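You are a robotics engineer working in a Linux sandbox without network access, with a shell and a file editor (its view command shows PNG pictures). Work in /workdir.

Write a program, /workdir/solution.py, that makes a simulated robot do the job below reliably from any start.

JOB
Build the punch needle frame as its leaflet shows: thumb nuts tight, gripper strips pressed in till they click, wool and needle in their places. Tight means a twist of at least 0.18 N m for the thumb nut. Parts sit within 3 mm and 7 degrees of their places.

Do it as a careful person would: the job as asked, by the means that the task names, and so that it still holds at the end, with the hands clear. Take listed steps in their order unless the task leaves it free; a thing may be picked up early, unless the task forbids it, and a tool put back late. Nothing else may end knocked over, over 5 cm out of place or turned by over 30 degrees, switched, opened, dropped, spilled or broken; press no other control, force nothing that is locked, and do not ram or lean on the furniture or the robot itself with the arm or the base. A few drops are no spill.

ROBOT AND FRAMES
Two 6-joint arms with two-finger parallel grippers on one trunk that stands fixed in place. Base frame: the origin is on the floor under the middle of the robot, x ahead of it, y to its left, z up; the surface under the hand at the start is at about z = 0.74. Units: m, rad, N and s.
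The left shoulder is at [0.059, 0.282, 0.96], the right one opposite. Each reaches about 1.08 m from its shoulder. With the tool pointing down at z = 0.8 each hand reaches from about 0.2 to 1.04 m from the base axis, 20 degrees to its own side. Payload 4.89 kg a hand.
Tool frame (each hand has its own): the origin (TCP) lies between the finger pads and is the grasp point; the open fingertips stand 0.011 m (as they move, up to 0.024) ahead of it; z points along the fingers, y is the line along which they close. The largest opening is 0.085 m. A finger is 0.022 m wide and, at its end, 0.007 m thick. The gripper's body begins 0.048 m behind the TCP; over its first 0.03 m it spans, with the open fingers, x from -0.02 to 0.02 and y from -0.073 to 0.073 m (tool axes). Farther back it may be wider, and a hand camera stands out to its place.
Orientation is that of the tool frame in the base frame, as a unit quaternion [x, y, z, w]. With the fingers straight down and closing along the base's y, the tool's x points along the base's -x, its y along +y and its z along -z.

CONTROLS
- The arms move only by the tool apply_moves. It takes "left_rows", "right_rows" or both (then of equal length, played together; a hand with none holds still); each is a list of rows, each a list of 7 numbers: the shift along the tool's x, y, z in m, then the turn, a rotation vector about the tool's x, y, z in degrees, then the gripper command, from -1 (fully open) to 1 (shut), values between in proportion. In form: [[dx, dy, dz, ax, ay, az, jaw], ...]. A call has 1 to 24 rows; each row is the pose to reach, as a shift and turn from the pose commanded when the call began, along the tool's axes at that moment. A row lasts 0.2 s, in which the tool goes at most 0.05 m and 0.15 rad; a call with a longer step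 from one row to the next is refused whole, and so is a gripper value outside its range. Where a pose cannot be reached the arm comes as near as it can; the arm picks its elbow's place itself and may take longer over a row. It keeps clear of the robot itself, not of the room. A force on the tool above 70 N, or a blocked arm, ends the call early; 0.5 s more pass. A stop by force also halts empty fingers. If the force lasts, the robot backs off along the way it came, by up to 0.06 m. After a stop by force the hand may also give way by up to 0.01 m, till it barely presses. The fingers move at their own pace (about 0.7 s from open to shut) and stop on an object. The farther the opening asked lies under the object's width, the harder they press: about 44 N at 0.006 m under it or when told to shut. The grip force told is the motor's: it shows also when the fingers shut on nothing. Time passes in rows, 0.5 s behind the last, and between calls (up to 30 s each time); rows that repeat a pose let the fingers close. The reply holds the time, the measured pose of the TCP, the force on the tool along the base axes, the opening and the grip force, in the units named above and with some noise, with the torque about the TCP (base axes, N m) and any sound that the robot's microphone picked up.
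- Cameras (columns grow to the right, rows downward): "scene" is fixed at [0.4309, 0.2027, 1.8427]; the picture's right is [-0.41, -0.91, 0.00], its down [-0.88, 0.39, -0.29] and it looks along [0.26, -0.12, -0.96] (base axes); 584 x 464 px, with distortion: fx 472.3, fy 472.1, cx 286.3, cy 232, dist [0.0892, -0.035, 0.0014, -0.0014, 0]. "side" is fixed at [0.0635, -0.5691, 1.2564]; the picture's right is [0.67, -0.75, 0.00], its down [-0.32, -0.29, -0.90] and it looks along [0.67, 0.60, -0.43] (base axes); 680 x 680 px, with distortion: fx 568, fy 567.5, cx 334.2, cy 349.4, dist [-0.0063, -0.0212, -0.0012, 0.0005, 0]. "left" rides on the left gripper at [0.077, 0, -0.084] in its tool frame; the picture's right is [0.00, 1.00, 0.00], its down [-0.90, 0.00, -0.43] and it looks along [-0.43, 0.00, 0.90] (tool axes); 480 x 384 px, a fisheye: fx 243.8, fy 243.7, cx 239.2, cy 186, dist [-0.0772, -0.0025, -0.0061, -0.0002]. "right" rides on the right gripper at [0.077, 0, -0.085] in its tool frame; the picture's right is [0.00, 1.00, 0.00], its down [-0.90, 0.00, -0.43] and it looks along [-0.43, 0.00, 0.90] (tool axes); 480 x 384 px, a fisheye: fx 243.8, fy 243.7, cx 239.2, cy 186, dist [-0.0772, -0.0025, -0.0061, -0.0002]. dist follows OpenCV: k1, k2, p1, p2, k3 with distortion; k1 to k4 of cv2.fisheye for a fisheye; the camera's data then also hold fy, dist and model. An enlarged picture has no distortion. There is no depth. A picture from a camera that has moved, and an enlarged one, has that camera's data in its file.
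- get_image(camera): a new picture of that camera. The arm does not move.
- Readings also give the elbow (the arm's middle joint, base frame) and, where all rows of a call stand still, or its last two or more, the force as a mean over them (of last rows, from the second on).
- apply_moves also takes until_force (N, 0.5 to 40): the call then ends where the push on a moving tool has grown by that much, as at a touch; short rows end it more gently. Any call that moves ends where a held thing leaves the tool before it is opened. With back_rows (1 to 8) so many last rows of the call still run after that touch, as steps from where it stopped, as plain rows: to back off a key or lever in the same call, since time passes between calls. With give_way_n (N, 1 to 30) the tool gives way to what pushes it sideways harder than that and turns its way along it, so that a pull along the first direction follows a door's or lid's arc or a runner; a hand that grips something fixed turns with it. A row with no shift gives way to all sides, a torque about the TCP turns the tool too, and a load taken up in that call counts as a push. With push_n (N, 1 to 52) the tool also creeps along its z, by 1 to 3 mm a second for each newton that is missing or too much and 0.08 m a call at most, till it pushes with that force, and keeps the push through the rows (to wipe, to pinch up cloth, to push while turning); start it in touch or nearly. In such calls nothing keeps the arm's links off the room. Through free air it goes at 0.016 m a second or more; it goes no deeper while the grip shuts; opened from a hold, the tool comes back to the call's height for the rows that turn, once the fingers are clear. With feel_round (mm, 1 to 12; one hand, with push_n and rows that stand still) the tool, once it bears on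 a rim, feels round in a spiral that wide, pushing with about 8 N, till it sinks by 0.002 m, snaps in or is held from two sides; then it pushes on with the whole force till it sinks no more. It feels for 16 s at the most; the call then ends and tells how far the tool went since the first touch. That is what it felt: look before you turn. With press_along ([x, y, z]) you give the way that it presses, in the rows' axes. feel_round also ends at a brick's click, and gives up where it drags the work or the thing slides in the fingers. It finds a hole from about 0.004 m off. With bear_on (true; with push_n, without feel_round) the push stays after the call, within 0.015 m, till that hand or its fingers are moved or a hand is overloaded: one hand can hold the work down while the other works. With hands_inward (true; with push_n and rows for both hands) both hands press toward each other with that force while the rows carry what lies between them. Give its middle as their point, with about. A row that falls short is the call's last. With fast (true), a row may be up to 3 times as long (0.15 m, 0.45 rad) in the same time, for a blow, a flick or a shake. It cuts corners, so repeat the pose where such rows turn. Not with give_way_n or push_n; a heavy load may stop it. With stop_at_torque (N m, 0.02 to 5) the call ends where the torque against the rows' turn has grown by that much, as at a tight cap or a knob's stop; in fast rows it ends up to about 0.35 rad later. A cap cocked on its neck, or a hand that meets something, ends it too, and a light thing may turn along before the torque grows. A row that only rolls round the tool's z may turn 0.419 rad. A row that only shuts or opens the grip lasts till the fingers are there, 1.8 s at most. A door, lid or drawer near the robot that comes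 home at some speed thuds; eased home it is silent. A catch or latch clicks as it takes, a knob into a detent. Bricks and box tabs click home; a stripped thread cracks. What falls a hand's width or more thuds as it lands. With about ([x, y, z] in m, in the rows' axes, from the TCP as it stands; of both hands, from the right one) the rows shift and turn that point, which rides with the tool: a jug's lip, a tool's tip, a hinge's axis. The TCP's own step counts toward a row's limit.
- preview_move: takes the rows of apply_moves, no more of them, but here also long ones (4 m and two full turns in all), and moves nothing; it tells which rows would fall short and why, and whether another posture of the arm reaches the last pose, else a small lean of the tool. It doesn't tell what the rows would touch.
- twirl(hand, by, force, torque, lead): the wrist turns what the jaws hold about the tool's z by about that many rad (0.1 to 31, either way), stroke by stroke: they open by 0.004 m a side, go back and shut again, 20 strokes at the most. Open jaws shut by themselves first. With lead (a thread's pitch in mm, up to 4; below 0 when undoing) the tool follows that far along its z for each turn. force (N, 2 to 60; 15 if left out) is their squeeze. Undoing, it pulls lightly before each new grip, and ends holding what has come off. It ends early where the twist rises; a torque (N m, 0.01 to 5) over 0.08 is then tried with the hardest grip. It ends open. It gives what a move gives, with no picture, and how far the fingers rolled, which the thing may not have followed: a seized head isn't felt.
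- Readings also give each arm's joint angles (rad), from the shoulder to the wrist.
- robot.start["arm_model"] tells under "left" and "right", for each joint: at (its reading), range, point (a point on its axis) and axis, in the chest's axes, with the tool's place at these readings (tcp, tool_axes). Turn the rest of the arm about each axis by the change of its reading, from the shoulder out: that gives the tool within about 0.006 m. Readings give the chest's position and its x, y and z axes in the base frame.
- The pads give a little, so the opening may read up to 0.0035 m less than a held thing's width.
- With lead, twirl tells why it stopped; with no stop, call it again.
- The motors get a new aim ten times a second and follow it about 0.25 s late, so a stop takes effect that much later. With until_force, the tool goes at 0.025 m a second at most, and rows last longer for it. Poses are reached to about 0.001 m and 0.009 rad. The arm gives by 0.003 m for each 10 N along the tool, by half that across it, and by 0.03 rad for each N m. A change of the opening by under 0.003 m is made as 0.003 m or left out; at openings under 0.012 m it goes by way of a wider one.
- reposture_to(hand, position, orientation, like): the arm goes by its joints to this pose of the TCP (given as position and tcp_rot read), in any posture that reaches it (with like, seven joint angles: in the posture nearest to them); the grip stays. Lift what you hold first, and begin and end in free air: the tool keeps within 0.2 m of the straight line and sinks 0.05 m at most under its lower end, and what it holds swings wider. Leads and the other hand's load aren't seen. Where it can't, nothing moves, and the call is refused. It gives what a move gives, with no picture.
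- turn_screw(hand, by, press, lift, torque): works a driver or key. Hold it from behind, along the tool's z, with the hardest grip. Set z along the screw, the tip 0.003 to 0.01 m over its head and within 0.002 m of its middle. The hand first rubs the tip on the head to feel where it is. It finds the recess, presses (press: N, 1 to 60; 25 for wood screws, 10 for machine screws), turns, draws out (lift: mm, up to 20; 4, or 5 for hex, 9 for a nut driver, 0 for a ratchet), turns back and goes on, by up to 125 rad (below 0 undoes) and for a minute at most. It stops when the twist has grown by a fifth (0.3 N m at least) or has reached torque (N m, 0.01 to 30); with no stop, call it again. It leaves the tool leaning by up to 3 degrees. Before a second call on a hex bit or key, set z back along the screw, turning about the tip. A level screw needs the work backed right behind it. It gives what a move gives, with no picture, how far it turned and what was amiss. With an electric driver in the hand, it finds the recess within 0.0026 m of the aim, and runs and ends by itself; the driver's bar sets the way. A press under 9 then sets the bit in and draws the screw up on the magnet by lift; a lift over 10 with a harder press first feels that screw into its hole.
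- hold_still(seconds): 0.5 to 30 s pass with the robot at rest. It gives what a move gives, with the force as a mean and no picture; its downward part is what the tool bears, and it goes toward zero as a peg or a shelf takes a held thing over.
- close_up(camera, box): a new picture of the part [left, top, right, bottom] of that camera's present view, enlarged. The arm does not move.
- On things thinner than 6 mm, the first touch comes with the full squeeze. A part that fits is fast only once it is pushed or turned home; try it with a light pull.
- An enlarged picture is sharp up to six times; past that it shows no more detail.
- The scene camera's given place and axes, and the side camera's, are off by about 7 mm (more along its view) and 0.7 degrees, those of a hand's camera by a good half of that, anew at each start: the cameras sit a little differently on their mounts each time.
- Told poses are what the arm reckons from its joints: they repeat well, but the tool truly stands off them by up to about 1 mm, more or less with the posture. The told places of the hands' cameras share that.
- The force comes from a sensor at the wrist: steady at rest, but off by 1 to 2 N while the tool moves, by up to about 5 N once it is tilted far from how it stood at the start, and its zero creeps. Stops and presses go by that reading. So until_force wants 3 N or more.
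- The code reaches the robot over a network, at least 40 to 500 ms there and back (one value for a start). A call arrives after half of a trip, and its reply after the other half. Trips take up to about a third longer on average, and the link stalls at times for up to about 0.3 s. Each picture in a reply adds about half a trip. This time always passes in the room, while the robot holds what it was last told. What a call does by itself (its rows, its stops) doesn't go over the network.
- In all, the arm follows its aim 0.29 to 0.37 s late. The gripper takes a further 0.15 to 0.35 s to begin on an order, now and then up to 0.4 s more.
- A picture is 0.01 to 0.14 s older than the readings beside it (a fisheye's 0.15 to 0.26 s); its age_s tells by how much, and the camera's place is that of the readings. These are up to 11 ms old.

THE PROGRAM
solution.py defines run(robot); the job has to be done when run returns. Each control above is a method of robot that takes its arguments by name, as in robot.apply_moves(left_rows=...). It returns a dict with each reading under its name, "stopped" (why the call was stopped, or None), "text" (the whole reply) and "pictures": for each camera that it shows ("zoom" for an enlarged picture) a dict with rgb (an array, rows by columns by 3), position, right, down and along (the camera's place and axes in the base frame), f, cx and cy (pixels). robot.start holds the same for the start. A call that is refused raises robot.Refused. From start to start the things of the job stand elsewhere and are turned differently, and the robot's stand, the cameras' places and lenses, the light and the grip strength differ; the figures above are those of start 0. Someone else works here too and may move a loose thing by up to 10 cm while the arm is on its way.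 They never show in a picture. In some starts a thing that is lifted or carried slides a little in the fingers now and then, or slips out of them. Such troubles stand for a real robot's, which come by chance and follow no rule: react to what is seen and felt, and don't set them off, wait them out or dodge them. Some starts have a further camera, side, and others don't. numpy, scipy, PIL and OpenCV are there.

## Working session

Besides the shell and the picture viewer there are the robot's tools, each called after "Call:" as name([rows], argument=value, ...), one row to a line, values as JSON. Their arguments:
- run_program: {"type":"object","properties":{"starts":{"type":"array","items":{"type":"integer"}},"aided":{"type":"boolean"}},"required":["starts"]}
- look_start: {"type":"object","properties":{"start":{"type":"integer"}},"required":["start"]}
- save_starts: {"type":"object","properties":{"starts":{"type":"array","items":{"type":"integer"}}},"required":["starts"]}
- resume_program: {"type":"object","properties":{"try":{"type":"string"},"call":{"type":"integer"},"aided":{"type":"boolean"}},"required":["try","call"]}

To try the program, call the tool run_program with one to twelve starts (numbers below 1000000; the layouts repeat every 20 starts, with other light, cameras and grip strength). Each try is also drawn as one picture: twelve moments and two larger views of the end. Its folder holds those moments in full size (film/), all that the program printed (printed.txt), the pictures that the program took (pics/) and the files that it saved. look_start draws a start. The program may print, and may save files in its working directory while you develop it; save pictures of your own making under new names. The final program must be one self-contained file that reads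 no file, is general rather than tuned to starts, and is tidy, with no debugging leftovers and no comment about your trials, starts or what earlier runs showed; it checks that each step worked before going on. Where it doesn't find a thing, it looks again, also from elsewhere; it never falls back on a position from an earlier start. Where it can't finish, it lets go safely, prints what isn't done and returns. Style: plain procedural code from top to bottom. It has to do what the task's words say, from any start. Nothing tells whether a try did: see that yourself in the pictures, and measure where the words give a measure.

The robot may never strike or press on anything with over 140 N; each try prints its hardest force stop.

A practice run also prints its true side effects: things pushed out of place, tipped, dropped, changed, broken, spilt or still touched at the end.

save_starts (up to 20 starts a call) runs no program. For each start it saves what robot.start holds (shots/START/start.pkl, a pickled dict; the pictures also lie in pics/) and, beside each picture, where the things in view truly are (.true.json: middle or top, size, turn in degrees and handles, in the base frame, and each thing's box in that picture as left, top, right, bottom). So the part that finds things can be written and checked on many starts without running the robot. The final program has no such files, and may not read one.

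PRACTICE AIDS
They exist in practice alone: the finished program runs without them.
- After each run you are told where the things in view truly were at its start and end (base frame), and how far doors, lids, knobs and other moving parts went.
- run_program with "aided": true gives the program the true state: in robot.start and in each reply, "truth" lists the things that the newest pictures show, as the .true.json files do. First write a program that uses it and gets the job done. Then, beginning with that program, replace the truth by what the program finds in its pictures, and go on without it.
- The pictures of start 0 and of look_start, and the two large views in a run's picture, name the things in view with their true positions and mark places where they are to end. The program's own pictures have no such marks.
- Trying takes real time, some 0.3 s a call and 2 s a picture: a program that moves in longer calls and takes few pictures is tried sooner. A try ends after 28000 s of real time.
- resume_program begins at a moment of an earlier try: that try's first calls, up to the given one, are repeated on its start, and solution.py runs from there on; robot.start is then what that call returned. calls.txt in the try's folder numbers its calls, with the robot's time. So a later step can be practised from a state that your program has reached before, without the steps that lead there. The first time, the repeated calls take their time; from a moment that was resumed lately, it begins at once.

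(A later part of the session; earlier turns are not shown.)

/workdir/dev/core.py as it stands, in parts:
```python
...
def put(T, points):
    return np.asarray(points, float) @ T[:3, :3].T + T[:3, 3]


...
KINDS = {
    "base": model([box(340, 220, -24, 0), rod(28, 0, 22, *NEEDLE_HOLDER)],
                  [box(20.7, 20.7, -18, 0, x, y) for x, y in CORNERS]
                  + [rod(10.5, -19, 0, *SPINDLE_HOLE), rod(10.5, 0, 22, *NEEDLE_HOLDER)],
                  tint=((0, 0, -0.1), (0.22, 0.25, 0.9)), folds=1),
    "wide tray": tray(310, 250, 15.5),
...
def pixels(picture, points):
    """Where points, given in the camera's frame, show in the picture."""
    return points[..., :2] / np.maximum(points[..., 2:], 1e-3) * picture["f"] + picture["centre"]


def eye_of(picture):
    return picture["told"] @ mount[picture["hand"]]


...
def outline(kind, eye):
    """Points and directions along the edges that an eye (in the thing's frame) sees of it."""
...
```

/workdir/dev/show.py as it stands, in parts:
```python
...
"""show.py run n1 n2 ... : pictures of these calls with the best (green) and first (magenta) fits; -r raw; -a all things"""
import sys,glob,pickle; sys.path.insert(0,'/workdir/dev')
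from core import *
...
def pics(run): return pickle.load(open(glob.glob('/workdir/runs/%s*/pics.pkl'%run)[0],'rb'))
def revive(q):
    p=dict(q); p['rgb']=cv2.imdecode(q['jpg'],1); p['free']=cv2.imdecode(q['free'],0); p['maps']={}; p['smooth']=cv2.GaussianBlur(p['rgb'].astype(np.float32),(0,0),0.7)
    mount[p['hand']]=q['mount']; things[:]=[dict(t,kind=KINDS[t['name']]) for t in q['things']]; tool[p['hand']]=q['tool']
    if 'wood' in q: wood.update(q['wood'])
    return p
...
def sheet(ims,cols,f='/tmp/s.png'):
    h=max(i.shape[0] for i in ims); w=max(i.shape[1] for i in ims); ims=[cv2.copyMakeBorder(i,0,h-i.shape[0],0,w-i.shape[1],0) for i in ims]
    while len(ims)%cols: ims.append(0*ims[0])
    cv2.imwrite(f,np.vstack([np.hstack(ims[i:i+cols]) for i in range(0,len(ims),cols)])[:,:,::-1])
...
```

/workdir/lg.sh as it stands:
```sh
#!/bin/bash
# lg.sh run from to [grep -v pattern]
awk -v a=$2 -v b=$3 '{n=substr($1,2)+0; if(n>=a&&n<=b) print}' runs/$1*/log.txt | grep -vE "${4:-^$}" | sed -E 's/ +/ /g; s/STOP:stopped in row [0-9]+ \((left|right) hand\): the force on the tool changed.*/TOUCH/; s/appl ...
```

View /tmp/s.png

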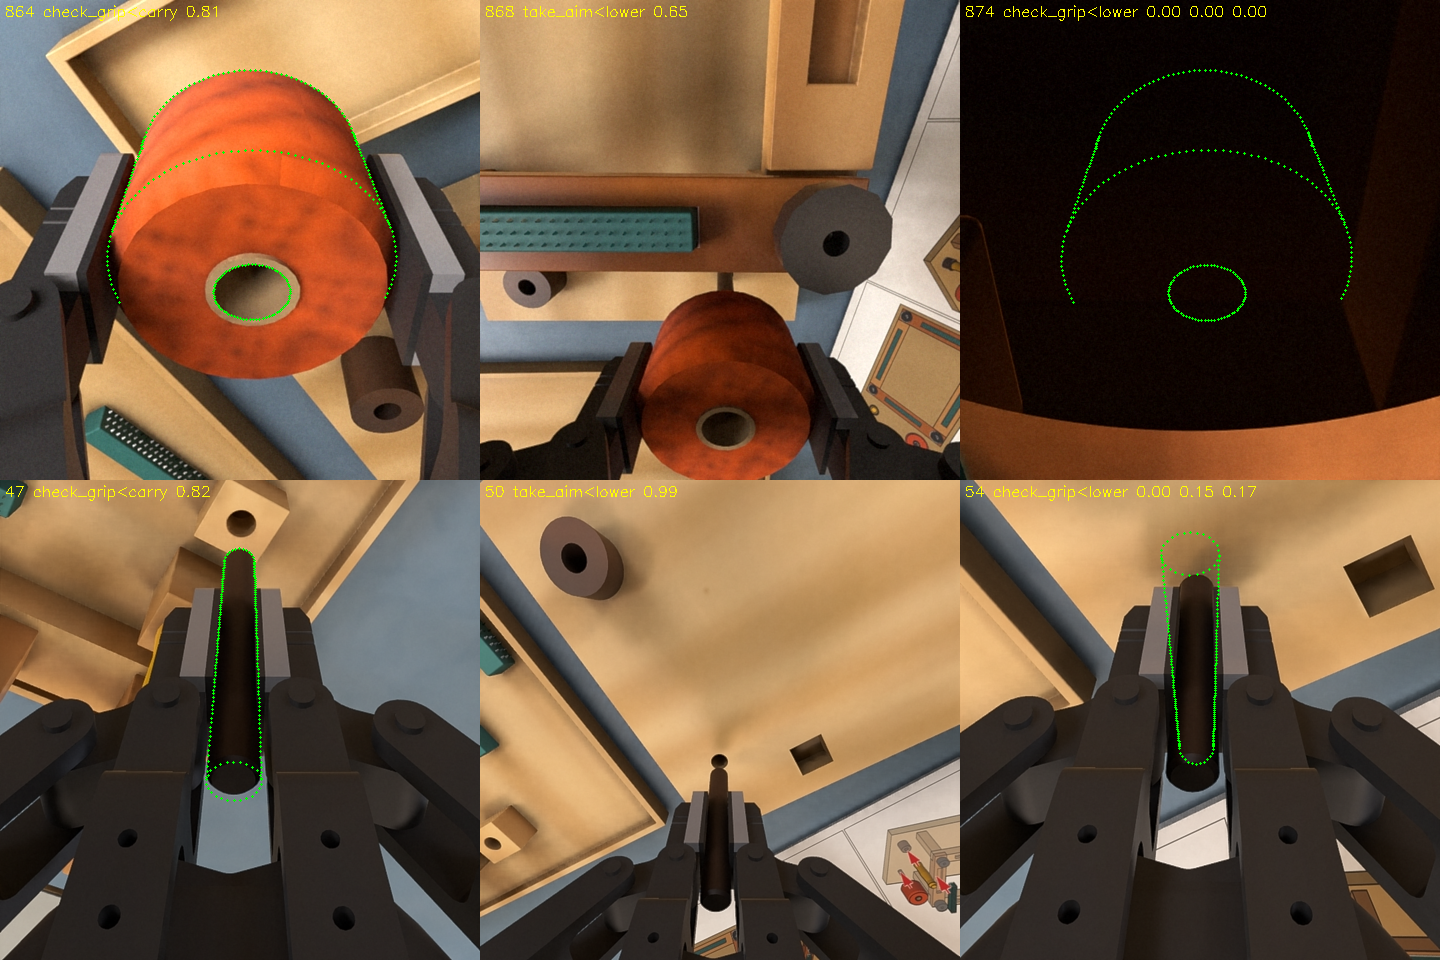

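```bash
cd /workdir && X='trim|CHECK'; W=150 ./lg.sh 025_start97 470 496 "$X"; echo; W=150 ./lg.sh 025_start97 850 912 "$X" | head -70
```

```text
[474] fit examine long rail 0.62 d [-0.2 2.5 -0.9] [ 0 0 -1] at [564.2 376.9 786.8] 
[474] fit examine long rail 0.63 d [-0.1 -0.3 -1. ] [ 3 -1 0] at [564.1 376.6 785.8] 
[474] plan long rail left pass cost 2.88 lean 44 open 42 grasp [-52.2 0. -7.2] 5s
[478] fit take_hold long rail 0.62 d [-3.9 3. -0.4] [0 0 4] at [560.2 379.9 786.5] 
[482] . left {'until_force': 5.0} p [531.4 423.3 794.1] F [-0.7, -0.5, -3.8] M [-0.3, -0.22, 0.14] w 41.4 g 0 
[483] closed w 30.0 g 30 [-1.0, -0.9, -3.8]
[484] . left {'until_force': 8} p [531.7 423.3 844.2] F [-0.9, -0.8, -5.8] M [-0.34, -0.26, 0.15] w 30.0 g 31 
[485] fit check_grip long rail 0.89 d [-0.1 0.1 0. ] [0 0 0] at [560. 379.6 836.1] 
[487] . left {} p [475.6 67.8 938.9] F [-4.2, 1.5, 18.5] M [-0.75, -0.26, 0.23] w 30.0 g 30 
[488] . left {} p [475.3 67.7 917.6] F [-2.2, 1.1, 19.1] M [-0.73, -0.54, 0.19] w 30.4 g 31 
[489] fit check_grip long rail 0.17 d [ 0.1 0.2 -0. ] [0 0 0] at [485.3 60.4 866.4] 
[489] fit check_grip long rail 0.69 d [-8.5 1.4 -7.3] [ -2 -134 9] at [484.7 59.4 876.3] 
[494] . right {'until_force': 5.0} p [481.6 32.5 900.3] F [1.9, -3.6, 2.6] M [0.42, 0.27, 0.12] w 42.2 g 0 TOUCH
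[494] ! the hands met too early
[495] Setback: the hands met too early.

[850] . left {'until_force': 5.0} p [722. 306.2 898.8] F [-0.6, -0.8, 0.9] M [0.1, -0.04, 0.03] w 27.4 g 29 TOUCH
[851] fit check_grip nut 0.94 d [-0.3 -0.1 -0. ] [0 0 0] at [721.7 306.7 872.1] 
[851] lower nut short 7.9
[852] . left {'push_n': 10, 'feel_round': 3} p [722.2 303.1 899. ] F [-1.1, 1.1, 6.0] M [0.14, 0.05, 0.02] w 27.4 g 28 the left tool went since the fi
[854] . left {'until_force': 5.0} p [722.1 302.7 898.8] F [-0.1, -0.8, 0.5] M [0.09, 0.03, 0.03] w 27.4 g 28 TOUCH
[855] fit check_grip nut 0.95 d [-0.3 0. 0. ] [0 0 0] at [722.2 303.1 872.1] 
[855] lower nut short 7.8
[856] . left {'until_force': 8} p [722.1 302.5 911. ] F [-0.6, -1.0, -0.5] M [0.14, -0.06, 0.0] w 27.4 g 28 
[858] fit check_grip nut 0.92 d [-0. 0.1 0. ] [0 0 0] at [720.7 305.6 892.4] 
[859] fit check_base base 0.89 d [-0.4 -0.3 -0.2] [0 0 1] at [637.8 157.6 763.8] 
[860] fit take_aim leg 0.27 d [-0. 0.4 -0. ] [-1 0 0] at [720.4 306.3 745.8] 
[864] . left {'until_force': 5.0} p [718. 305.5 898.8] F [-0.1, -1.3, 1.5] M [0.18, 0.09, 0.04] w 27.4 g 28 TOUCH
[865] fit check_grip nut 0.95 d [0. 0.1 0. ] [0 0 0] at [718.1 306.1 872.1] 
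[865] lower nut short 7.8
[866] . left {'push_n': 10, 'feel_round': 3} p [718.5 302.7 899.2] F [0.8, 0.8, 6.0] M [0.26, 0.02, 0.03] w 27.4 g 29 the left tool went since the fir
[868] . left {'until_force': 5.0} p [718.9 302.7 899.1] F [-0.5, -0.9, 0.6] M [0.15, 0.02, 0.03] w 27.4 g 28 TOUCH
[869] fit check_grip nut 0.95 d [0.3 0.2 0. ] [0 0 0] at [718.7 303.4 872.3] 
[869] lower nut short 8.1
[870] . left {'until_force': 8} p [718.4 302.3 910.7] F [-0.4, -1.1, -0.6] M [0.16, -0.04, 0.0] w 27.4 g 28 
[872] fit check_grip nut 0.94 d [-0. -0.2 0. ] [0 0 0] at [720.6 305.2 892.3] 
[873] fit check_base base 0.88 d [-0.5 -0.2 -0.3] [ 0 0 -2] at [637.3 157.5 763.7] 
[874] fit take_aim leg 0.06 d [0. 0. 0.] [0 0 0] at [720.2 305.7 745.7] 
[878] . left {'until_force': 5.0} p [722.1 304.7 898.7] F [-0.5, -1.0, 1.3] M [0.14, 0.0, 0.03] w 27.4 g 28 TOUCH
[879] fit check_grip nut 0.95 d [-0.2 0.2 0. ] [0 0 0] at [722.2 305.3 871.9] 
[879] lower nut short 7.7
[880] . left {'push_n': 10, 'feel_round': 3} p [722.5 302.7 898.9] F [0.3, 0.9, 5.8] M [0.18, 0.02, 0.02] w 27.4 g 28 the left tool went since the fir
[882] . left {'until_force': 5.0} p [722.4 302.5 898.9] F [0.0, -0.6, 0.6] M [0.15, 0.04, 0.03] w 27.4 g 29 TOUCH
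[883] fit check_grip nut 0.93 d [ 0. -0.1 -0. ] [0 0 0] at [722.4 303.1 872.1] 
[883] lower nut short 7.9
[884] . left {'until_force': 8} p [722.2 301.8 910.8] F [-0.7, -1.0, -1.1] M [0.16, -0.08, 0.01] w 27.4 g 28 
[886] fit check_grip nut 0.91 d [-0.1 0. 0. ] [0 0 0] at [720. 305.1 891.6] 
[887] fit check_base base 0.90 d [ 0.1 0.3 -0.2] [0 0 1] at [637.4 157.7 763.8] 
[888] fit take_aim leg 0.31 d [-0. 0.3 0. ] [-1 0 0] at [720.1 306.3 745.8] 
[892] . left {'until_force': 5.0} p [716.2 305.5 898.6] F [-0.7, -1.3, 1.0] M [0.18, -0.02, 0.03] w 27.4 g 29 TOUCH
[893] fit check_grip nut 0.95 d [-0.1 -0.3 -0. ] [0 0 0] at [716.5 305.8 871.8] 
[893] lower nut short 7.6
[894] . left {'push_n': 10, 'feel_round': 3} p [714.3 304.4 898.9] F [1.4, -1.9, 7.9] M [0.18, -0.04, 0.03] w 27.4 g 28 the left tool went since the f
[896] . left {'until_force': 5.0} p [713.6 304.7 898.8] F [0.1, -1.1, 0.9] M [0.18, -0.04, 0.02] w 27.4 g 29 TOUCH
[897] fit check_grip nut 0.95 d [0.1 0.1 0. ] [0 0 0] at [713.9 305.1 872. ] 
[897] lower nut short 7.8
[898] . left {'until_force': 8} p [713.4 305.1 910.7] F [0.0, -1.2, -0.6] M [0.19, 0.03, 0.03] w 27.4 g 28 
[900] fit check_grip nut 0.90 d [0.3 0.1 0. ] [0 0 0] at [718.7 306.8 892.5] 
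[901] fit check_base base 0.91 d [-0. -0.3 -0.2] [ 0 0 -1] at [637.3 157.4 763.8] 
[902] fit take_aim leg 0.30 d [-0. 0.3 -0. ] [-1 0 0] at [720.1 305.9 745.8] 
[905] . left {'until_force': 5.0} p [724.4 304.8 898.6] F [-0.9, -0.9, 1.4] M [0.14, -0.04, 0.02] w 27.4 g 29 TOUCH
[906] fit check_grip nut 0.95 d [-0.3 0.2 -0. ] [0 0 0] at [724.7 305.5 871.8] 
[906] lower nut short 7.5
[907] . left {'push_n': 10, 'feel_round': 3} p [722. 304.3 898.9] F [1.0, -2.7, 6.7] M [0.17, -0.04, 0.03] w 27.4 g 28 the left tool went since the fi
[909] . left {'until_force': 5.0} p [721.6 304.3 898.7] F [-0.1, -1.5, -0.2] M [0.22, 0.0, 0.03] w 27.4 g 28 TOUCH
[910] fit check_grip nut 0.94 d [-0.1 0.2 0. ] [0 0 0] at [722.2 305.2 871.9] 
[910] lower nut short 7.7
[911] . left {'until_force': 8} p [720.8 305. 911.2] F [0.2, -1.0, -1.1] M [0.15, 0.06, 0.0] w 27.4 g 27 
[911] ! the nut does not go in
[911] Setback: the nut does not go in.
```

```bash
cd /workdir && python3 dev/show.py 025_start97 485 489 859 860 888 902 -a
```

```text
(no output)
```

View /tmp/s.png

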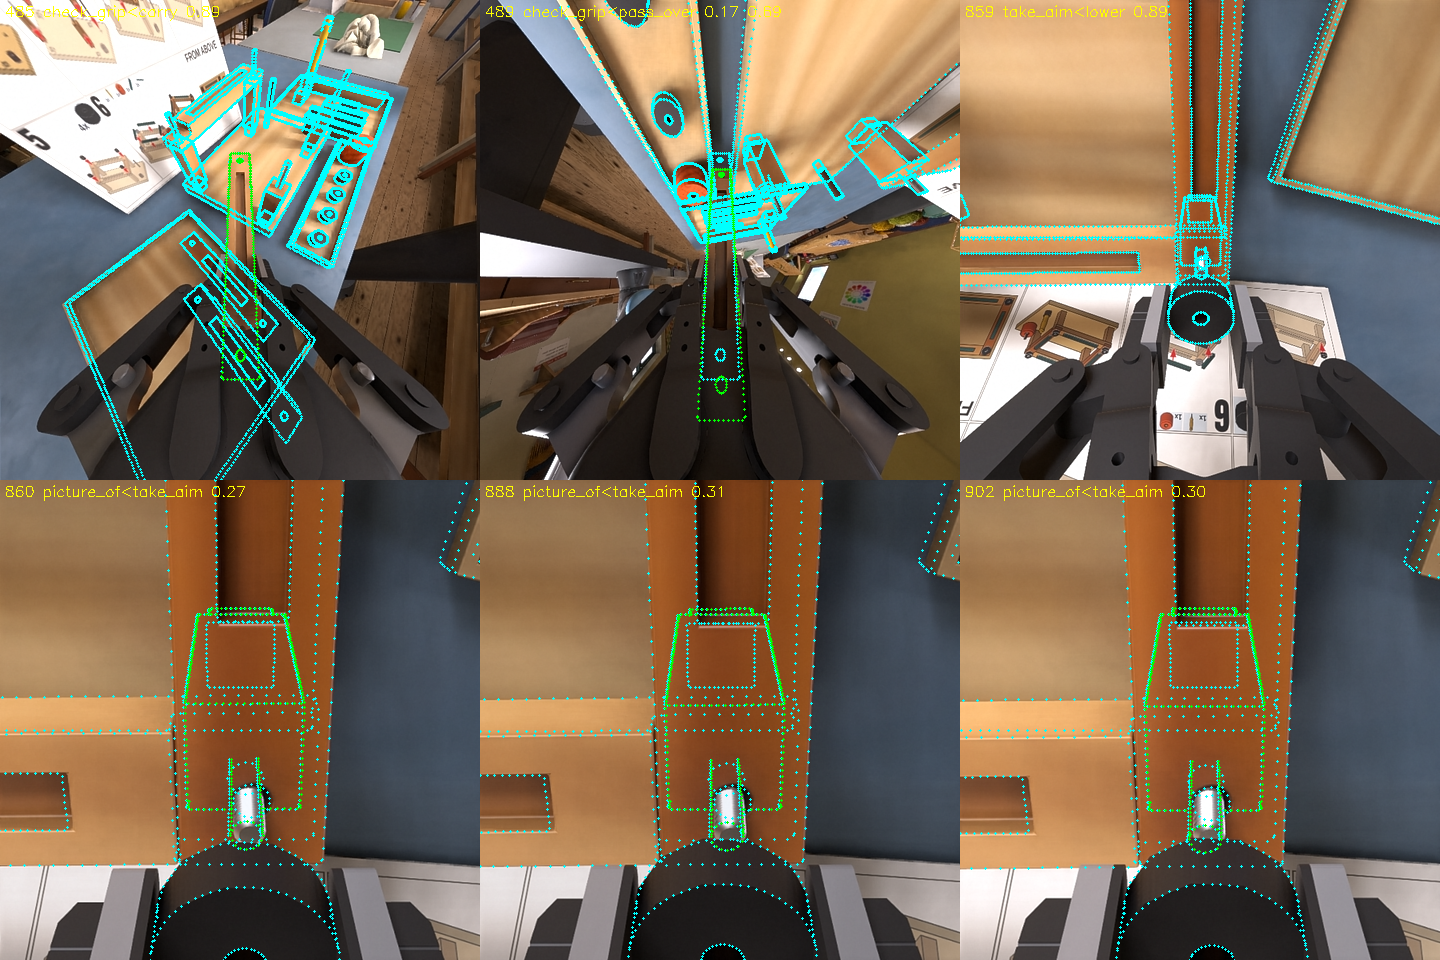

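```bash
cd /workdir && W=420 ./lg.sh 025_start97 843 853; W=420 ./lg.sh 025_start97 860 867 | grep -E "feel_round|trim"; for r in runs/025_*; do echo -n "$(basename $r): "; grep -E "lower nut short|feel_round.*w 27|not go in" $r/log.txt | sed -E 's/.*short //; s/.*feel_round.*/F/; s/.*not go in.*/X/' | tr '\n' ' '; echo; done
```

```text
[844] fit check_grip nut 0.91 d [ 0.1 -0.1 0. ] [0 0 0] at [720.7 305.5 892.4] 
[845] fit check_base base 0.93 d [-0.3 1.1 -0.2] [ 0 0 -2] at [638.3 158. 763.8] 
[846] fit take_aim leg 0.38 d [-0. 0.3 0. ] [-1 0 0] at [721. 306.6 745.8] 
[849] trim [-0.9 0.5 -0.2] [4. 4.1 4.5] -> [ 0.3 0.4 -0. ] [4. 4.1 4.5]
[850] . left {'until_force': 5.0} p [722. 306.2 898.8] F [-0.6, -0.8, 0.9] M [0.1, -0.04, 0.03] w 27.4 g 29 TOUCH
[851] fit check_grip nut 0.94 d [-0.3 -0.1 -0. ] [0 0 0] at [721.7 306.7 872.1] 
[851] lower nut short 7.9
[852] . left {'push_n': 10, 'feel_round': 3} p [722.2 303.1 899. ] F [-1.1, 1.1, 6.0] M [0.14, 0.05, 0.02] w 27.4 g 28 the left tool went since the first touch: [0.0005, -0.003, 0.0002]
[863] trim [ 0.1 -0.8 -0.2] [2. 2.1 5.5] -> [-0.2 0.3 -0.2] [2. 2.1 5.5]
[866] . left {'push_n': 10, 'feel_round': 3} p [718.5 302.7 899.2] F [0.8, 0.8, 6.0] M [0.26, 0.02, 0.03] w 27.4 g 29 the left tool went since the first touch: [0.0001, -0.0029, 0.0002]
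025_start81: 8.1 7.9 8.2 1.1 0.6 7.7 F -0.3 -0.8 
025_start82: 0.6 6.1 F -1.8 0.7 
025_start83: 
025_start87: X X 0.4 -0.2 6.5 F 0.1 
025_start91: 
025_start92: 
025_start94: X X 0.1 7.3 0.3 1.1 0.8 
025_start95: 
025_start96: 0.5 0.3 -0.0 0.4 
025_start97: 7.9 F 7.8 7.8 F 8.1 7.7 F 7.9 7.6 F 7.8 7.5 F 7.7 X X -0.2 7.0 F 0.7 -0.2 6.9 F 7.1 8.0 F 8.5 7.7 F 8.1 7.9 F 8.4 8.1 F 8.3 X X 7.4 F 1.0 0.5 
025_start98: 4.5 4.7 4.7 5.0 4.7 -1.5 7.0 7.0 7.4 7.5 6.7 -1.0 7.5 7.3 -0.3 
025_start99: 
```

```bash
cd /workdir && sed -n '/^def lower/,/^def misplacement/p' src_ctx5/p4_job.py; grep -h feel_round runs/025_*/log.txt | sed -E 's/.* g [0-9]+ +//; s/[-0-9.]+/#/g' | sort | uniq -c | sort -rn | cut -c1-330
```

```text
def lower(hand, thing, goal, depth):
    """Lowers a held thing into or onto the goal by feel; returns the opening to let go with."""
    base = named("base")[0]
    actual = ([inv(thing["grip"])], [thing["width"]], None)
    costs, choices = rate_grasps(hand, thing, goal, depth + 0.02, [np.array(column) for column in actual])
    if costs[0] == np.inf:
        raise Setback(f"the {thing['name']} cannot be put there as it is held")
    goal, opening = choices[0]
    ideal = inv(base["pose"]) @ goal
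    if thing["ideal"] is not None:
        ideal = min(twins(thing, thing["ideal"]), key=lambda T: apart(T, ideal)[1])

    def still_to_go():
        return (put(thing["pose"], thing["kind"]["hull"]) - put(goal, thing["kind"]["hull"]))[:, 2].max()

    for _ in range(4):
        travel(hand, shifted(goal, (depth + 0.02) * UP) @ inv(thing["grip"]))
        if floor_at(goal[None, :3, 3])[0] > TABLE + 0.02:
            found = take_aim(hand, thing, ideal)
            goal = goal_of(thing["name"], ideal)
            if not found:
                continue
        entry = shifted(goal, (depth + 0.004) * UP) @ inv(thing["grip"])
        follow(hand, slide(aim[hand], entry, 0.008))
        trim(hand, entry, goal[:3, 3])
        feel(hand, -(depth + 0.01) * UP)
        print("   lower", thing["name"], "short", round(still_to_go() * 1000, 1))
        if still_to_go() < 0.0025:
            return opening
        press(hand, 10, 1, feel_round=3)
        feel(hand, -max(still_to_go() + 0.004, 0.001) * UP)
        if "strip" in thing["name"] and clicked(goal):
            return opening
        if thing["kind"]["size"] > 0.09:
            check_grip(hand, thing)
        print("   felt round", round(still_to_go() * 1000, 1))
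        if still_to_go() < depth / 2 or not rise(hand, depth + 0.012 - (thing["pose"] - goal)[2, 3]):
            return opening
    raise Setback(f"the {thing['name']} does not go in")


def misplacement(thing, ideal):
     44 the left tool went since the first touch: [#, #, #]
     28 STOP:stopped in row # (left hand): it sank and bears again, or is held from two sides; the commanded pose is now the measured one the left tool went since the first touch: [#, #, #] / stopped in row # (left hand): it sank and bears again, or is held from two sides; the commanded pose is now the measured one
     17 the right tool went since the first touch: [#, #, #]
      5 STOP:stopped in row # (right hand): it sank and bears again, or is held from two sides; the commanded pose is now the measured one the right tool went since the first touch: [#, #, #] / stopped in row # (right hand): it sank and bears again, or is held from two sides; the commanded pose is now the measured one
      1 STOP:stopped in row # (left hand): it sank and bears again, or is held from two sides; the commanded pose is now the measured one the left tool went since the first touch: [#, #, #] / heard: snap / stopped in row # (left hand): it sank and bears again, or is held from two sides; the commanded pose is now the measured one
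```

```bash
cd /workdir && ls runs | sed -E 's/_start.*//' | uniq -c | tr '\n' ' '; echo; for r in runs/02[01]_*; do echo -n "$(basename $r): "; grep -E "lower nut short|felt round|not go in|== " $r/log.txt | awk '/== /{k=$NF} k=="nut"&&!/== /{print}' | sed -E 's/.*short //; s/.*felt round /F/; s/.*not go in.*/X/' | tr '\n' ' '; echo; done; W=330 ./lg.sh 025_start98 0 9999 | grep -E -A3 "lower nut short (4|7)" | grep -E "feel_round|short" | head -24
```

```text
      1 002      12 003       1 004       1 005       1 006       1 007       7 008       1 009       1 010       1 011       1 012       1 013       1 014       1 015       1 016       1 017       1 018       4 019      12 020      12 021       2 022       1 023       1 024      12 025 
020_start44: 
020_start45: 
020_start46: 
020_start47: 
020_start48: 
020_start49: 
020_start50: 
020_start51: 
020_start52: 
020_start53: 
020_start54: 
020_start55: 
021_start60: -0.3 6.6 F-0.6 0.5 -5.8 
021_start64: -1.0 0.1 1.1 6.4 F0.2 
021_start65: -0.5 4.4 F0.3 -0.5 0.4 
021_start66: -0.6 3.8 F-0.4 0.3 -0.1 
021_start67: 
021_start68: -1.1 6.3 F6.2 -0.7 0.5 -0.7 
021_start69: 4.8 F4.5 4.1 F-0.1 6.5 F6.7 6.6 F6.4 6.6 F6.5 6.4 F-0.5 0.9 0.0 
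021_start70: 6.0 F-0.6 0.9 1.6 0.2 
021_start72: 
021_start73: 1.2 -0.5 7.0 F-0.9 -0.3 
021_start74: 
021_start76: 1.6 4.0 F0.3 -0.7 -0.9 
[434] lower nut short 4.5
[435] . left {'push_n': 10, 'feel_round': 3} p [832.9 259.5 895. ] F [-0.7, 2.1, 8.9] M [0.01, -0.14, 0.01] w 26.7 g 22 the left tool went since the first touch: [0.0006, -0.0025, 0.0001]
[438] lower nut short 4.7
[447] lower nut short 4.7
[448] . left {'push_n': 10, 'feel_round': 3} p [831.3 257.3 895. ] F [-0.3, 1.7, 6.6] M [0.09, -0.1, 0.0] w 26.7 g 22 the left tool went since the first touch: [0.0003, -0.0027, 0.0001]
[460] lower nut short 4.7
[461] . left {'push_n': 10, 'feel_round': 3} p [835.9 258.2 888. ] F [-0.3, -0.7, 0.2] M [0.1, -0.06, 0.01] w 26.7 g 22 STOP:stopped in row 5 (left hand): it sank and bears again, or is held from two sides; the commanded pose is now the measured one the left tool went since the first touch: [0.0004, -0.0022, -0.0068] / stopped i
[539] lower nut short 7.0
[540] . left {'push_n': 10, 'feel_round': 3} p [834.4 31.3 898.1] F [-0.5, 0.6, 5.3] M [0.08, 0.03, -0.02] w 28.1 g 32 the left tool went since the first touch: [0.0003, -0.0027, 0.0003]
[543] lower nut short 7.0
[553] lower nut short 7.4
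[554] . left {'push_n': 10, 'feel_round': 3} p [831.8 31.7 898.2] F [-0.3, 1.6, 7.4] M [0.0, -0.06, 0.01] w 28.1 g 32 the left tool went since the first touch: [0.0002, -0.0026, 0.0003]
[557] lower nut short 7.5
[593] lower nut short 7.5
[594] . left {'push_n': 10, 'feel_round': 3} p [663.2 259.4 898.7] F [1.4, -0.2, 6.4] M [0.06, -0.07, -0.01] w 28.1 g 29 the left tool went since the first touch: [-0.0025, -0.0006, 0.0002]
[597] lower nut short 7.3
```

```bash
cd /workdir && cat > dev/t30.py <<'E'
import sys; sys.path.insert(0,'/workdir/dev')
from show import *
ims=[]
for run,ns in (('025_start97',(846,860,888,902)),('025_start98',(430,535,549,589))):
    P=pics(run)
    for n in ns:
        q=min([q for q in P if 'picture_of<take_aim' in q['by']],key=lambda q:abs(q['n']-n)); p=revive(q)
        leg=[f for f in q['fits'] if f[0]=='leg'][0]
        S=inv(eye_of(p))@leg[1]; c=pixels(p,put(S,[0,0,0.12])).astype(int)
        im=cv2.resize(p['rgb'],None,fx=3,fy=3,interpolation=cv2.INTER_CUBIC)
        e=outline(KINDS['leg'],inv(S)[:3,3]); e=e[e[:,2]>0.112]
        for x,y in pixels(p,put(S,e[:,:3])): cv2.circle(im,(int((x+.5)*3),int((y+.5)*3)),1,(0,255,0),-1)
        im=cv2.copyMakeBorder(im,200,200,200,200,0)[c[1]*3+20:c[1]*3+380,c[0]*3+20:c[0]*3+380].copy()
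        cv2.putText(im,'%d %.2f'%(q['n'],leg[2]),(4,16),0,0.5,(255,255,0),1); ims.append(im)
sheet(ims,4)
E
python3 dev/t30.py
```

```text
(no output)
```

View /tmp/s.png

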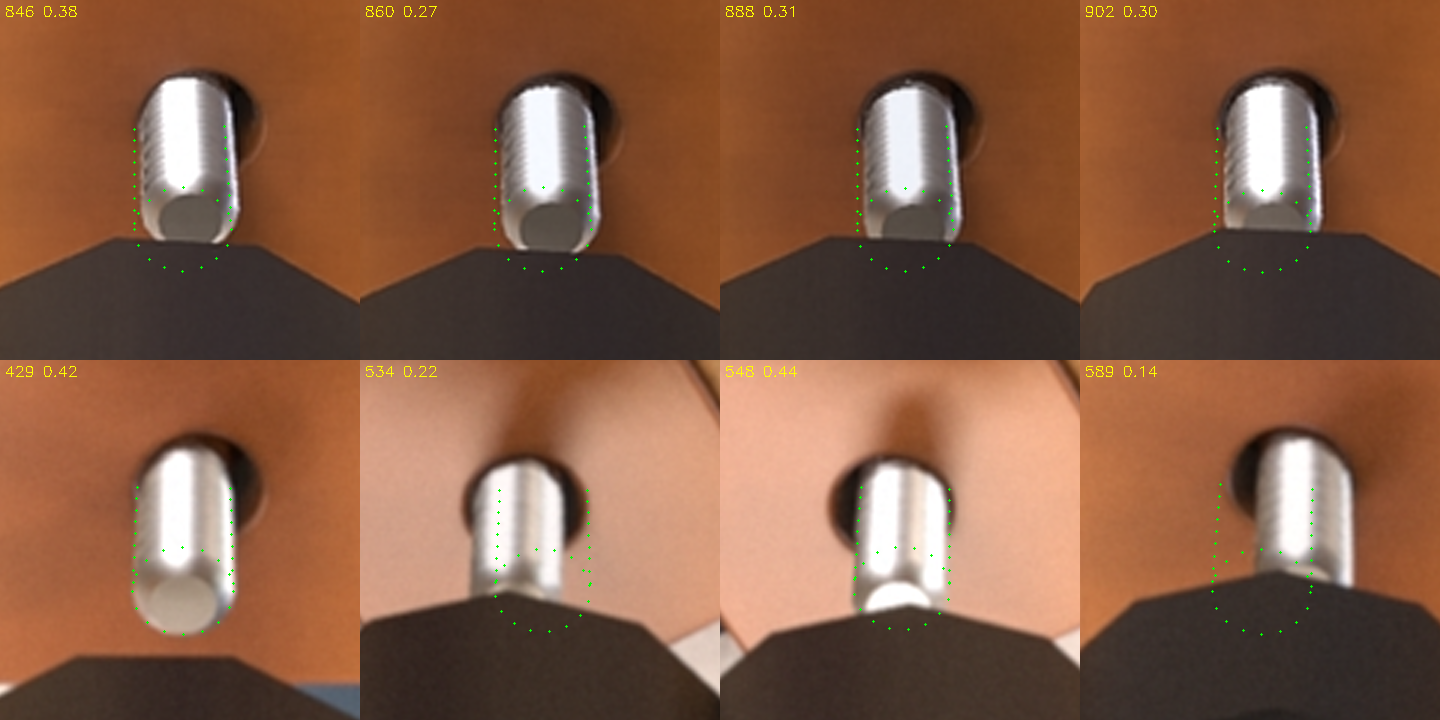

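```bash
cd /workdir && python3 dev/show.py 025_start97 841 844 851 858 1069 1083; W=150 ./lg.sh 025_start97 826 844 trim; W=150 ./lg.sh 025_start97 912 968 'trim|apply|\. ' | head -30
```

```text
[826] fit relocate narrow tray 0.96 d [ 0. -0. -0.] [0 0 0] at [451.7 150.7 739.9] 
[828] fit relocate wide tray 0.98 d [ 0. -0. 0.3] [0 0 0] at [571.6 526.2 740.9] 
[828] == 9 nut
[832] fit examine nut 0.87 d [-0.9 0.7 -0.3] [0 0 0] at [445.7 288.4 745.7] 
[832] plan nut left cost 0.04 lean 0 open 39 grasp [-0. -0. 26.6] 2s
[835] fit take_hold nut 0.94 d [-1. -0.1 -0.2] [0 0 0] at [444.7 288.3 745.8] 
[839] . left {'until_force': 5.0} p [444.9 288.9 772.8] F [0.0, -0.9, 0.1] M [0.11, 0.03, 0.04] w 38.8 g 0 
[840] closed w 28.1 g 30 [-0.2, -0.9, 0.2]
[841] . left {'until_force': 8} p [444.3 288.6 821.9] F [0.0, -1.1, -0.8] M [0.17, 0.04, 0.01] w 28.1 g 30 
[842] fit check_grip nut 0.92 d [0.3 0.6 0.1] [0 0 0] at [443.7 288.7 795.2] 
[844] fit check_grip nut 0.91 d [ 0.1 -0.1 0. ] [0 0 0] at [720.7 305.5 892.4] 
[915] fit check_base base 0.91 d [ 0.3 -0.5 0.2] [0 0 5] at [637.6 156.9 764.2] 
[927] fit check_grip nut 0.47 d [-1.1 -0.1 -0.1] [0 0 0] at [446.5 289.6 743.1] 
[927] fit check_grip nut 0.85 d [ 0.9 -0.1 -2.4] [ 0 -19 0] at [446.2 288.9 745.5] 
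[927] lower nut short -0.2
[929] == 9 nut
[936] fit take_hold nut 0.96 d [-0.2 0.2 -0.2] [0 0 0] at [446.6 287.9 745.8] 
[941] closed w 27.0 g 30 [-0.7, -1.2, 0.1]
[946] fit check_base base 0.88 d [-0.4 0.8 -0.2] [ 0 0 -4] at [637.3 157.7 763.8] 
[951] lower nut short 7.0
[954] lower nut short 0.7
[956] CHECKPOINT 10 2605s
[956] == 10 nut
[960] fit examine nut 0.83 d [ 1.1 0.5 -0.5] [0 0 0] at [453.4 113.7 745.5] 
```

View /tmp/s.png

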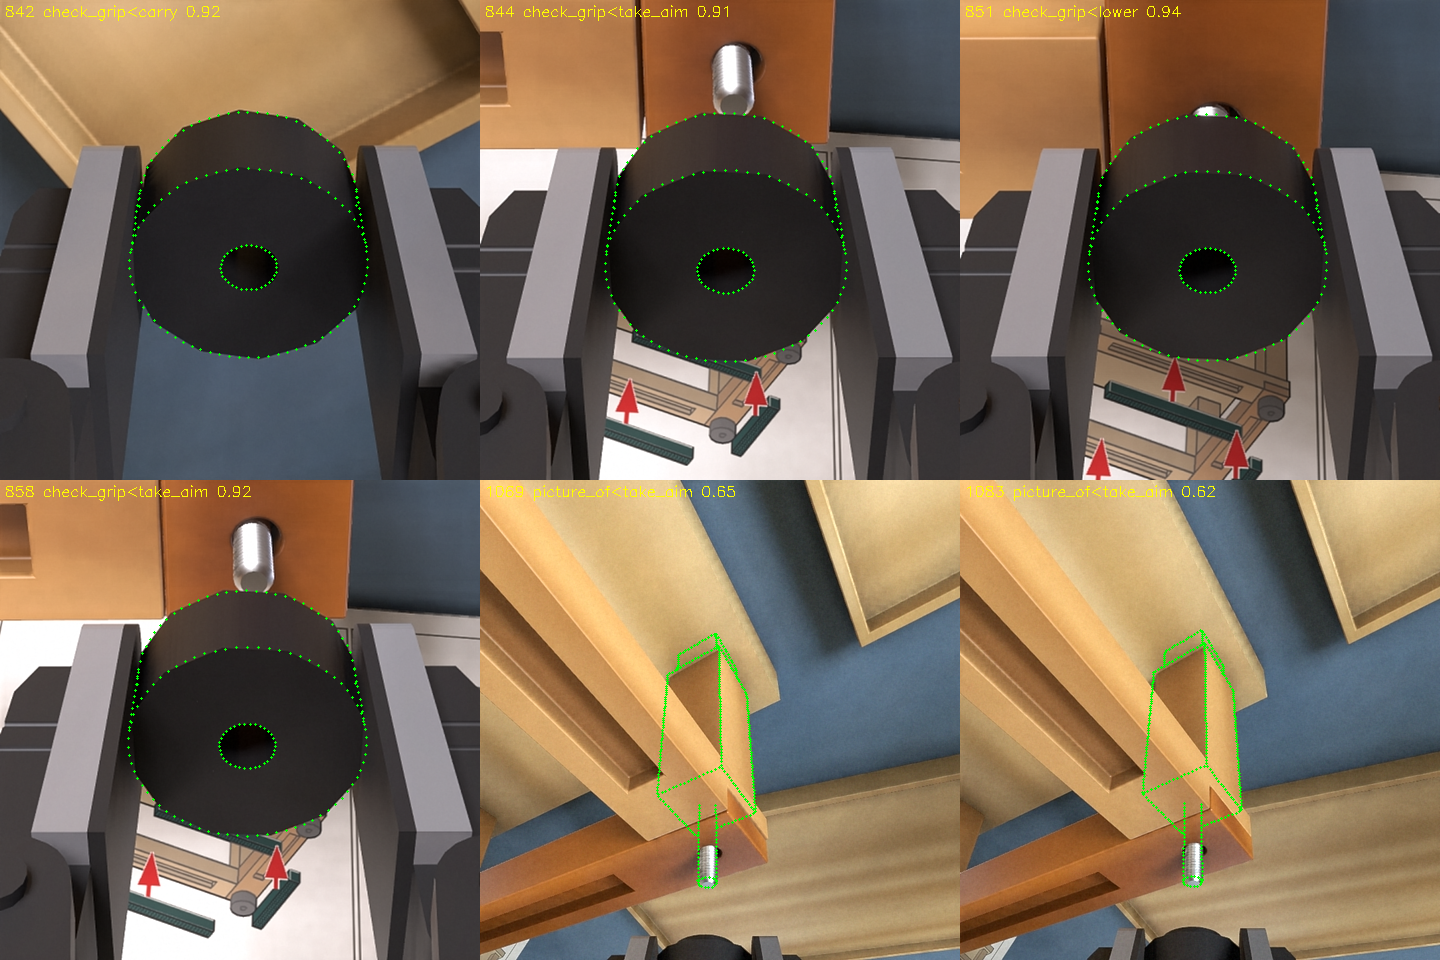

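```bash
cd /workdir && W=190 ./lg.sh 025_start87 476 566 'trim|until_force.: 8' | sed -E 's/F \[.* g [0-9]+//' | head -64; echo; W=190 ./lg.sh 025_start94 380 464 'trim|until_force' | sed -E 's/F \[.* g [0-9]+//' | head -40
```

```text
[477] fit examine long rail 0.83 d [-0.4 0.1 -0.6] [ 0 0 -1] at [693.2 348. 780.2] 
[477] plan long rail left pass cost 2.88 lean 24 open 42 grasp [-26.8 0. -4.2] 2s
[480] fit take_hold long rail 0.81 d [ 0.3 -0.8 0.1] [ 0 0 -2] at [693.5 347.2 780.2] 
[484] . left {'until_force': 5.0} p [713.5 329.3 781.3]  
[485] closed w 30.0 g 31 [1.1, 0.2, -0.2]
[487] fit check_grip long rail 0.61 d [-0.1 -0.1 -0. ] [ 0 0 -1] at [693.4 347.2 829.5] 
[487] fit check_grip long rail 0.79 d [-1.6 0.9 -0.9] [ 1 21 8] at [694.9 346.9 830.9] 
[490] fit check_grip long rail 0.72 d [ 0.1 -0.3 0. ] [ 0 0 -1] at [469.5 62. 905.2] 
[490] fit check_grip long rail 0.83 d [ 0.4 -0.3 0.2] [ 0 -5 0] at [469.9 61.5 905.5] 
[495] . right {'until_force': 5.0} p [469.3 32. 919.5]  
[496] closed w 30.0 g 32 [-1.3, -0.1, 2.7]
[500] fit check_grip long rail 0.83 d [0.3 0.4 0. ] [0 0 1] at [470.3 61.6 905.8] 
[503] fit check_grip long rail 0.82 d [ 0.3 -0.2 0.1] [0 0 1] at [717.1 143.8 892.3] 
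[504] fit check_base base 0.91 d [-1.1 -0.1 0.4] [ 0 0 -3] at [629.2 113.6 764.4] 
[508] . right {'until_force': 5.0} p [714.3 126.9 900.3]  TOUCH
[509] fit check_grip long rail 0.75 d [ 0.2 -0.3 0. ] [0 0 1] at [714.7 143.8 872.4] 
[509] fit check_grip long rail 0.86 d [ 0.3 -0.2 0. ] [1 6 7] at [714.9 143.5 872.2] 
[509] lower long rail short 34.1
[510] . right {'push_n': 10, 'feel_round': 3} p [711.9 127. 900.4]  the right tool went since the first touch: [-0.0024, -0.0003, 0.0002]
[512] . right {'until_force': 5.0} p [711.3 127. 900.5]  TOUCH
[513] fit check_grip long rail 0.87 d [ 0.4 -0.2 -0. ] [0 0 0] at [711.9 143.4 872.2] 
[513] lower long rail short 34.2
[516] fit check_grip long rail 0.86 d [-0.2 -0.1 0. ] [0 1 1] at [714.3 144.6 893.2] 
[517] fit check_base base 0.92 d [-0.3 -0.2 0.3] [ 0 0 -3] at [628.9 113.4 764.3] 
[521] . right {'until_force': 5.0} p [714.2 124.3 900.3]  TOUCH
[522] fit check_grip long rail 0.68 d [ 0.1 -0. 0.1] [ 0 1 -1] at [715. 141.2 872.2] 
[522] fit check_grip long rail 0.90 d [ 0.6 0.1 -0.2] [ 0 13 4] at [714.9 140.5 871.9] 
[522] lower long rail short 34.0
[523] . right {'push_n': 10, 'feel_round': 3} p [711.6 124.2 900.2]  the right tool went since the first touch: [-0.0025, -0.0001, 0.000
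[525] . right {'until_force': 5.0} p [711.7 124.2 900.2]  TOUCH
[526] fit check_grip long rail 0.90 d [-0.1 -0.1 -0. ] [ 0 0 -1] at [712.6 140.4 871.8] 
[526] lower long rail short 34.2
[529] fit check_grip long rail 0.53 d [ 0.1 -0. -0. ] [ 0 0 -1] at [713.7 143.6 892.3] 
[529] fit check_grip long rail 0.87 d [ 4.5 -0.1 1.3] [-1 21 -5] at [713.8 141.2 888.2] 
[530] fit check_base base 0.92 d [ 0. -0.2 0.1] [ 0 0 -1] at [629. 113.1 764.1] 
[533] . right {'until_force': 5.0} p [713.7 130.6 904.1]  TOUCH
[534] fit check_grip long rail 0.69 d [-0.1 -0.1 0. ] [ 0 1 -1] at [714.8 145.4 872.1] 
[534] fit check_grip long rail 0.89 d [-0.1 0.1 0.1] [ 0 18 -1] at [714.8 145.4 872.1] 
[534] lower long rail short 35.5
[535] . right {'push_n': 10, 'feel_round': 3} p [711. 130.5 904.4]  the right tool went since the first touch: [-0.0027, 0.0, 0.0002]
[537] . right {'until_force': 5.0} p [710.8 130.3 904.4]  TOUCH
[538] fit check_grip long rail 0.89 d [-0.1 0.1 -0. ] [0 0 1] at [711.8 145.1 872.5] 
[538] lower long rail short 35.9
[541] fit check_grip long rail 0.86 d [0.3 0.2 0. ] [0 0 1] at [714.6 143.5 892.3] 
[542] fit check_base base 0.92 d [-0.6 0.4 0.2] [0 0 0] at [628.3 113.5 764.2] 
[546] . right {'until_force': 5.0} p [713.9 125. 903.8]  TOUCH
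[547] fit check_grip long rail 0.71 d [-0.1 0.1 -0. ] [ 0 1 -1] at [714.4 140.3 872.1] 
[547] fit check_grip long rail 0.80 d [ 0.4 0.1 -0.1] [ 0 15 1] at [714.3 139.8 871.8] 
[547] lower long rail short 34.9
[548] . right {'push_n': 10, 'feel_round': 3} p [711.4 124.7 904.2]  the right tool went since the first touch: [-0.0024, -0.0003, 0.0002
[550] . right {'until_force': 5.0} p [711.8 124.6 904.1]  TOUCH
[551] fit check_grip long rail 0.81 d [-0.3 -0. -0. ] [0 1 0] at [712.3 139.6 872.4] 
[551] lower long rail short 35.4
[554] fit check_grip long rail 0.81 d [0.3 0.1 0. ] [ 0 0 -1] at [714.1 143. 892.3] 
[555] fit check_base base 0.90 d [-0.1 -0. 0.1] [0 0 0] at [628.3 113.5 764.1] 
[559] . right {'until_force': 5.0} p [713. 132.6 903.6]  TOUCH
[560] fit check_grip long rail 0.71 d [-0.5 -0.1 -0. ] [ 0 -1 0] at [713.5 148.3 872.3] 
[560] fit check_grip long rail 0.89 d [-1.7 0.2 -0.2] [ 0 -3 1] at [713.3 149.2 873.7] 
[560] lower long rail short 36.1
[561] . right {'push_n': 10, 'feel_round': 3} p [710.7 132. 903.8]  the right tool went since the first touch: [-0.0024, -0.0003, 0.0001
[563] . right {'until_force': 5.0} p [711. 132.1 903.6]  TOUCH
[564] fit check_grip long rail 0.79 d [ 0. -0. 0.] [ 0 -1 -1] at [711.5 148.7 873.7] 
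[564] lower long rail short 35.7
[565] ! the long rail does not go in

[385] fit check_base base 0.78 d [ 0.5 -0.5 -0.1] [0 0 3] at [855.9 159.8 763.9] 
[385] fit confirm long rail 0.79 d [ 0.1 1.1 -0. ] [ 0 0 -5] at [771.3 193.6 838.3] 
[385] confirm True 0.79 1.1 0.0 0.3
[385] CHECKPOINT 7 896s
[385] == 7 short rail
[389] fit examine short rail 0.87 d [ 0.2 0.6 -0.2] [0 0 1] at [748.8 414.9 745.8] 
[389] plan short rail left cost 0.00 lean 0 open 42 grasp [-0. 0. 30.4] 1s
[392] fit take_hold short rail 0.90 d [-0.3 -0.1 -0.1] [ 0 0 -1] at [748.5 414.8 745.9] 
[397] closed w 30.0 g 44 [0.0, -0.1, 0.2]
[399] fit check_grip short rail 0.80 d [-0.5 -0.8 0. ] [ 0 0 -3] at [749.2 413.8 796.2] 
[402] fit check_grip short rail 0.99 d [-0. 0.4 0. ] [0 0 0] at [855.3 77.6 882.2] 
[403] fit check_base base 0.86 d [ 0.2 0.6 -0. ] [ 0 0 -1] at [856.1 160.4 764. ] 
[408] fit check_grip short rail 0.87 d [-0.4 -0.2 0. ] [ 0 -1 0] at [855.8 77.4 858.1] 
[408] lower short rail short 20.1
[409] . left {'push_n': 10, 'feel_round': 3} p [854.1 78.3 880.5]  STOP:stopped in row 5 (left hand): it sank and bears again, or is held 
[411] fit check_grip short rail 0.66 d [ 0.1 -0.1 0. ] [0 0 0] at [856. 77.7 850. ] 
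[411] fit check_grip short rail 0.86 d [-0.6 -0.1 -0.6] [ 0 -57 4] at [857.1 77.5 850.7] 
[411] lower short rail short 21.8
[414] fit check_grip short rail 0.83 d [ 0.5 0.2 -0. ] [ 0 0 -1] at [855.4 77.7 882.2] 
[415] fit check_base base 0.93 d [ 0. -0. 0.1] [0 0 1] at [856.1 160.4 764.1] 
[420] fit check_grip short rail 0.79 d [ 0.1 -0.3 0. ] [ 0 0 -1] at [852.3 76.8 862. ] 
[420] lower short rail short 24.2
[421] . left {'push_n': 10, 'feel_round': 3} p [851.3 77.2 891.7]  the left tool went since the first touch: [-0.0024, -0.0005, 0.0001]
[424] fit check_grip short rail 0.80 d [0.2 0.3 0. ] [ 0 0 -1] at [850.8 76.3 861.6] 
[424] lower short rail short 23.2
[427] fit check_grip short rail 0.89 d [ 0.3 0.1 -0. ] [0 0 1] at [854.7 78.1 882.6] 
[428] fit check_base base 0.91 d [-0.2 -0.1 0.2] [0 0 1] at [855.9 160.3 764.2] 
[433] fit check_grip short rail 0.90 d [-0.2 -0.2 -0. ] [0 0 0] at [858.1 77. 861.6] 
[433] lower short rail short 23.0
[434] . left {'push_n': 10, 'feel_round': 3} p [856.4 76.4 891.6]  the left tool went since the first touch: [-0.0025, -0.0012, 0.0004]
[437] fit check_grip short rail 0.99 d [ 0. 0.3 -0.1] [ 0 0 -1] at [855.9 76.6 861.4] 
[437] lower short rail short 22.8
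[440] fit check_grip short rail 0.91 d [ 0.2 -0.2 -0.1] [0 0 0] at [854.6 77.5 882.6] 
[441] fit check_base base 0.89 d [-0.8 0.2 0.3] [0 0 2] at [855. 160.5 764.3] 
[446] fit check_grip short rail 0.94 d [-0.1 0.3 0. ] [0 0 0] at [850.4 78.1 861.7] 
[446] lower short rail short 23.0
[447] . left {'push_n': 10, 'feel_round': 3} p [850.8 76.3 891.5]  the left tool went since the first touch: [-0.0007, -0.0022, 0.0003]
[450] fit check_grip short rail 0.91 d [ 0. -0.2 -0. ] [ 0 0 -1] at [849.3 75.7 861.3] 
[450] lower short rail short 22.7
[453] fit check_grip short rail 0.91 d [-0.1 0.3 -0. ] [0 0 0] at [853.7 77.4 883. ] 
```

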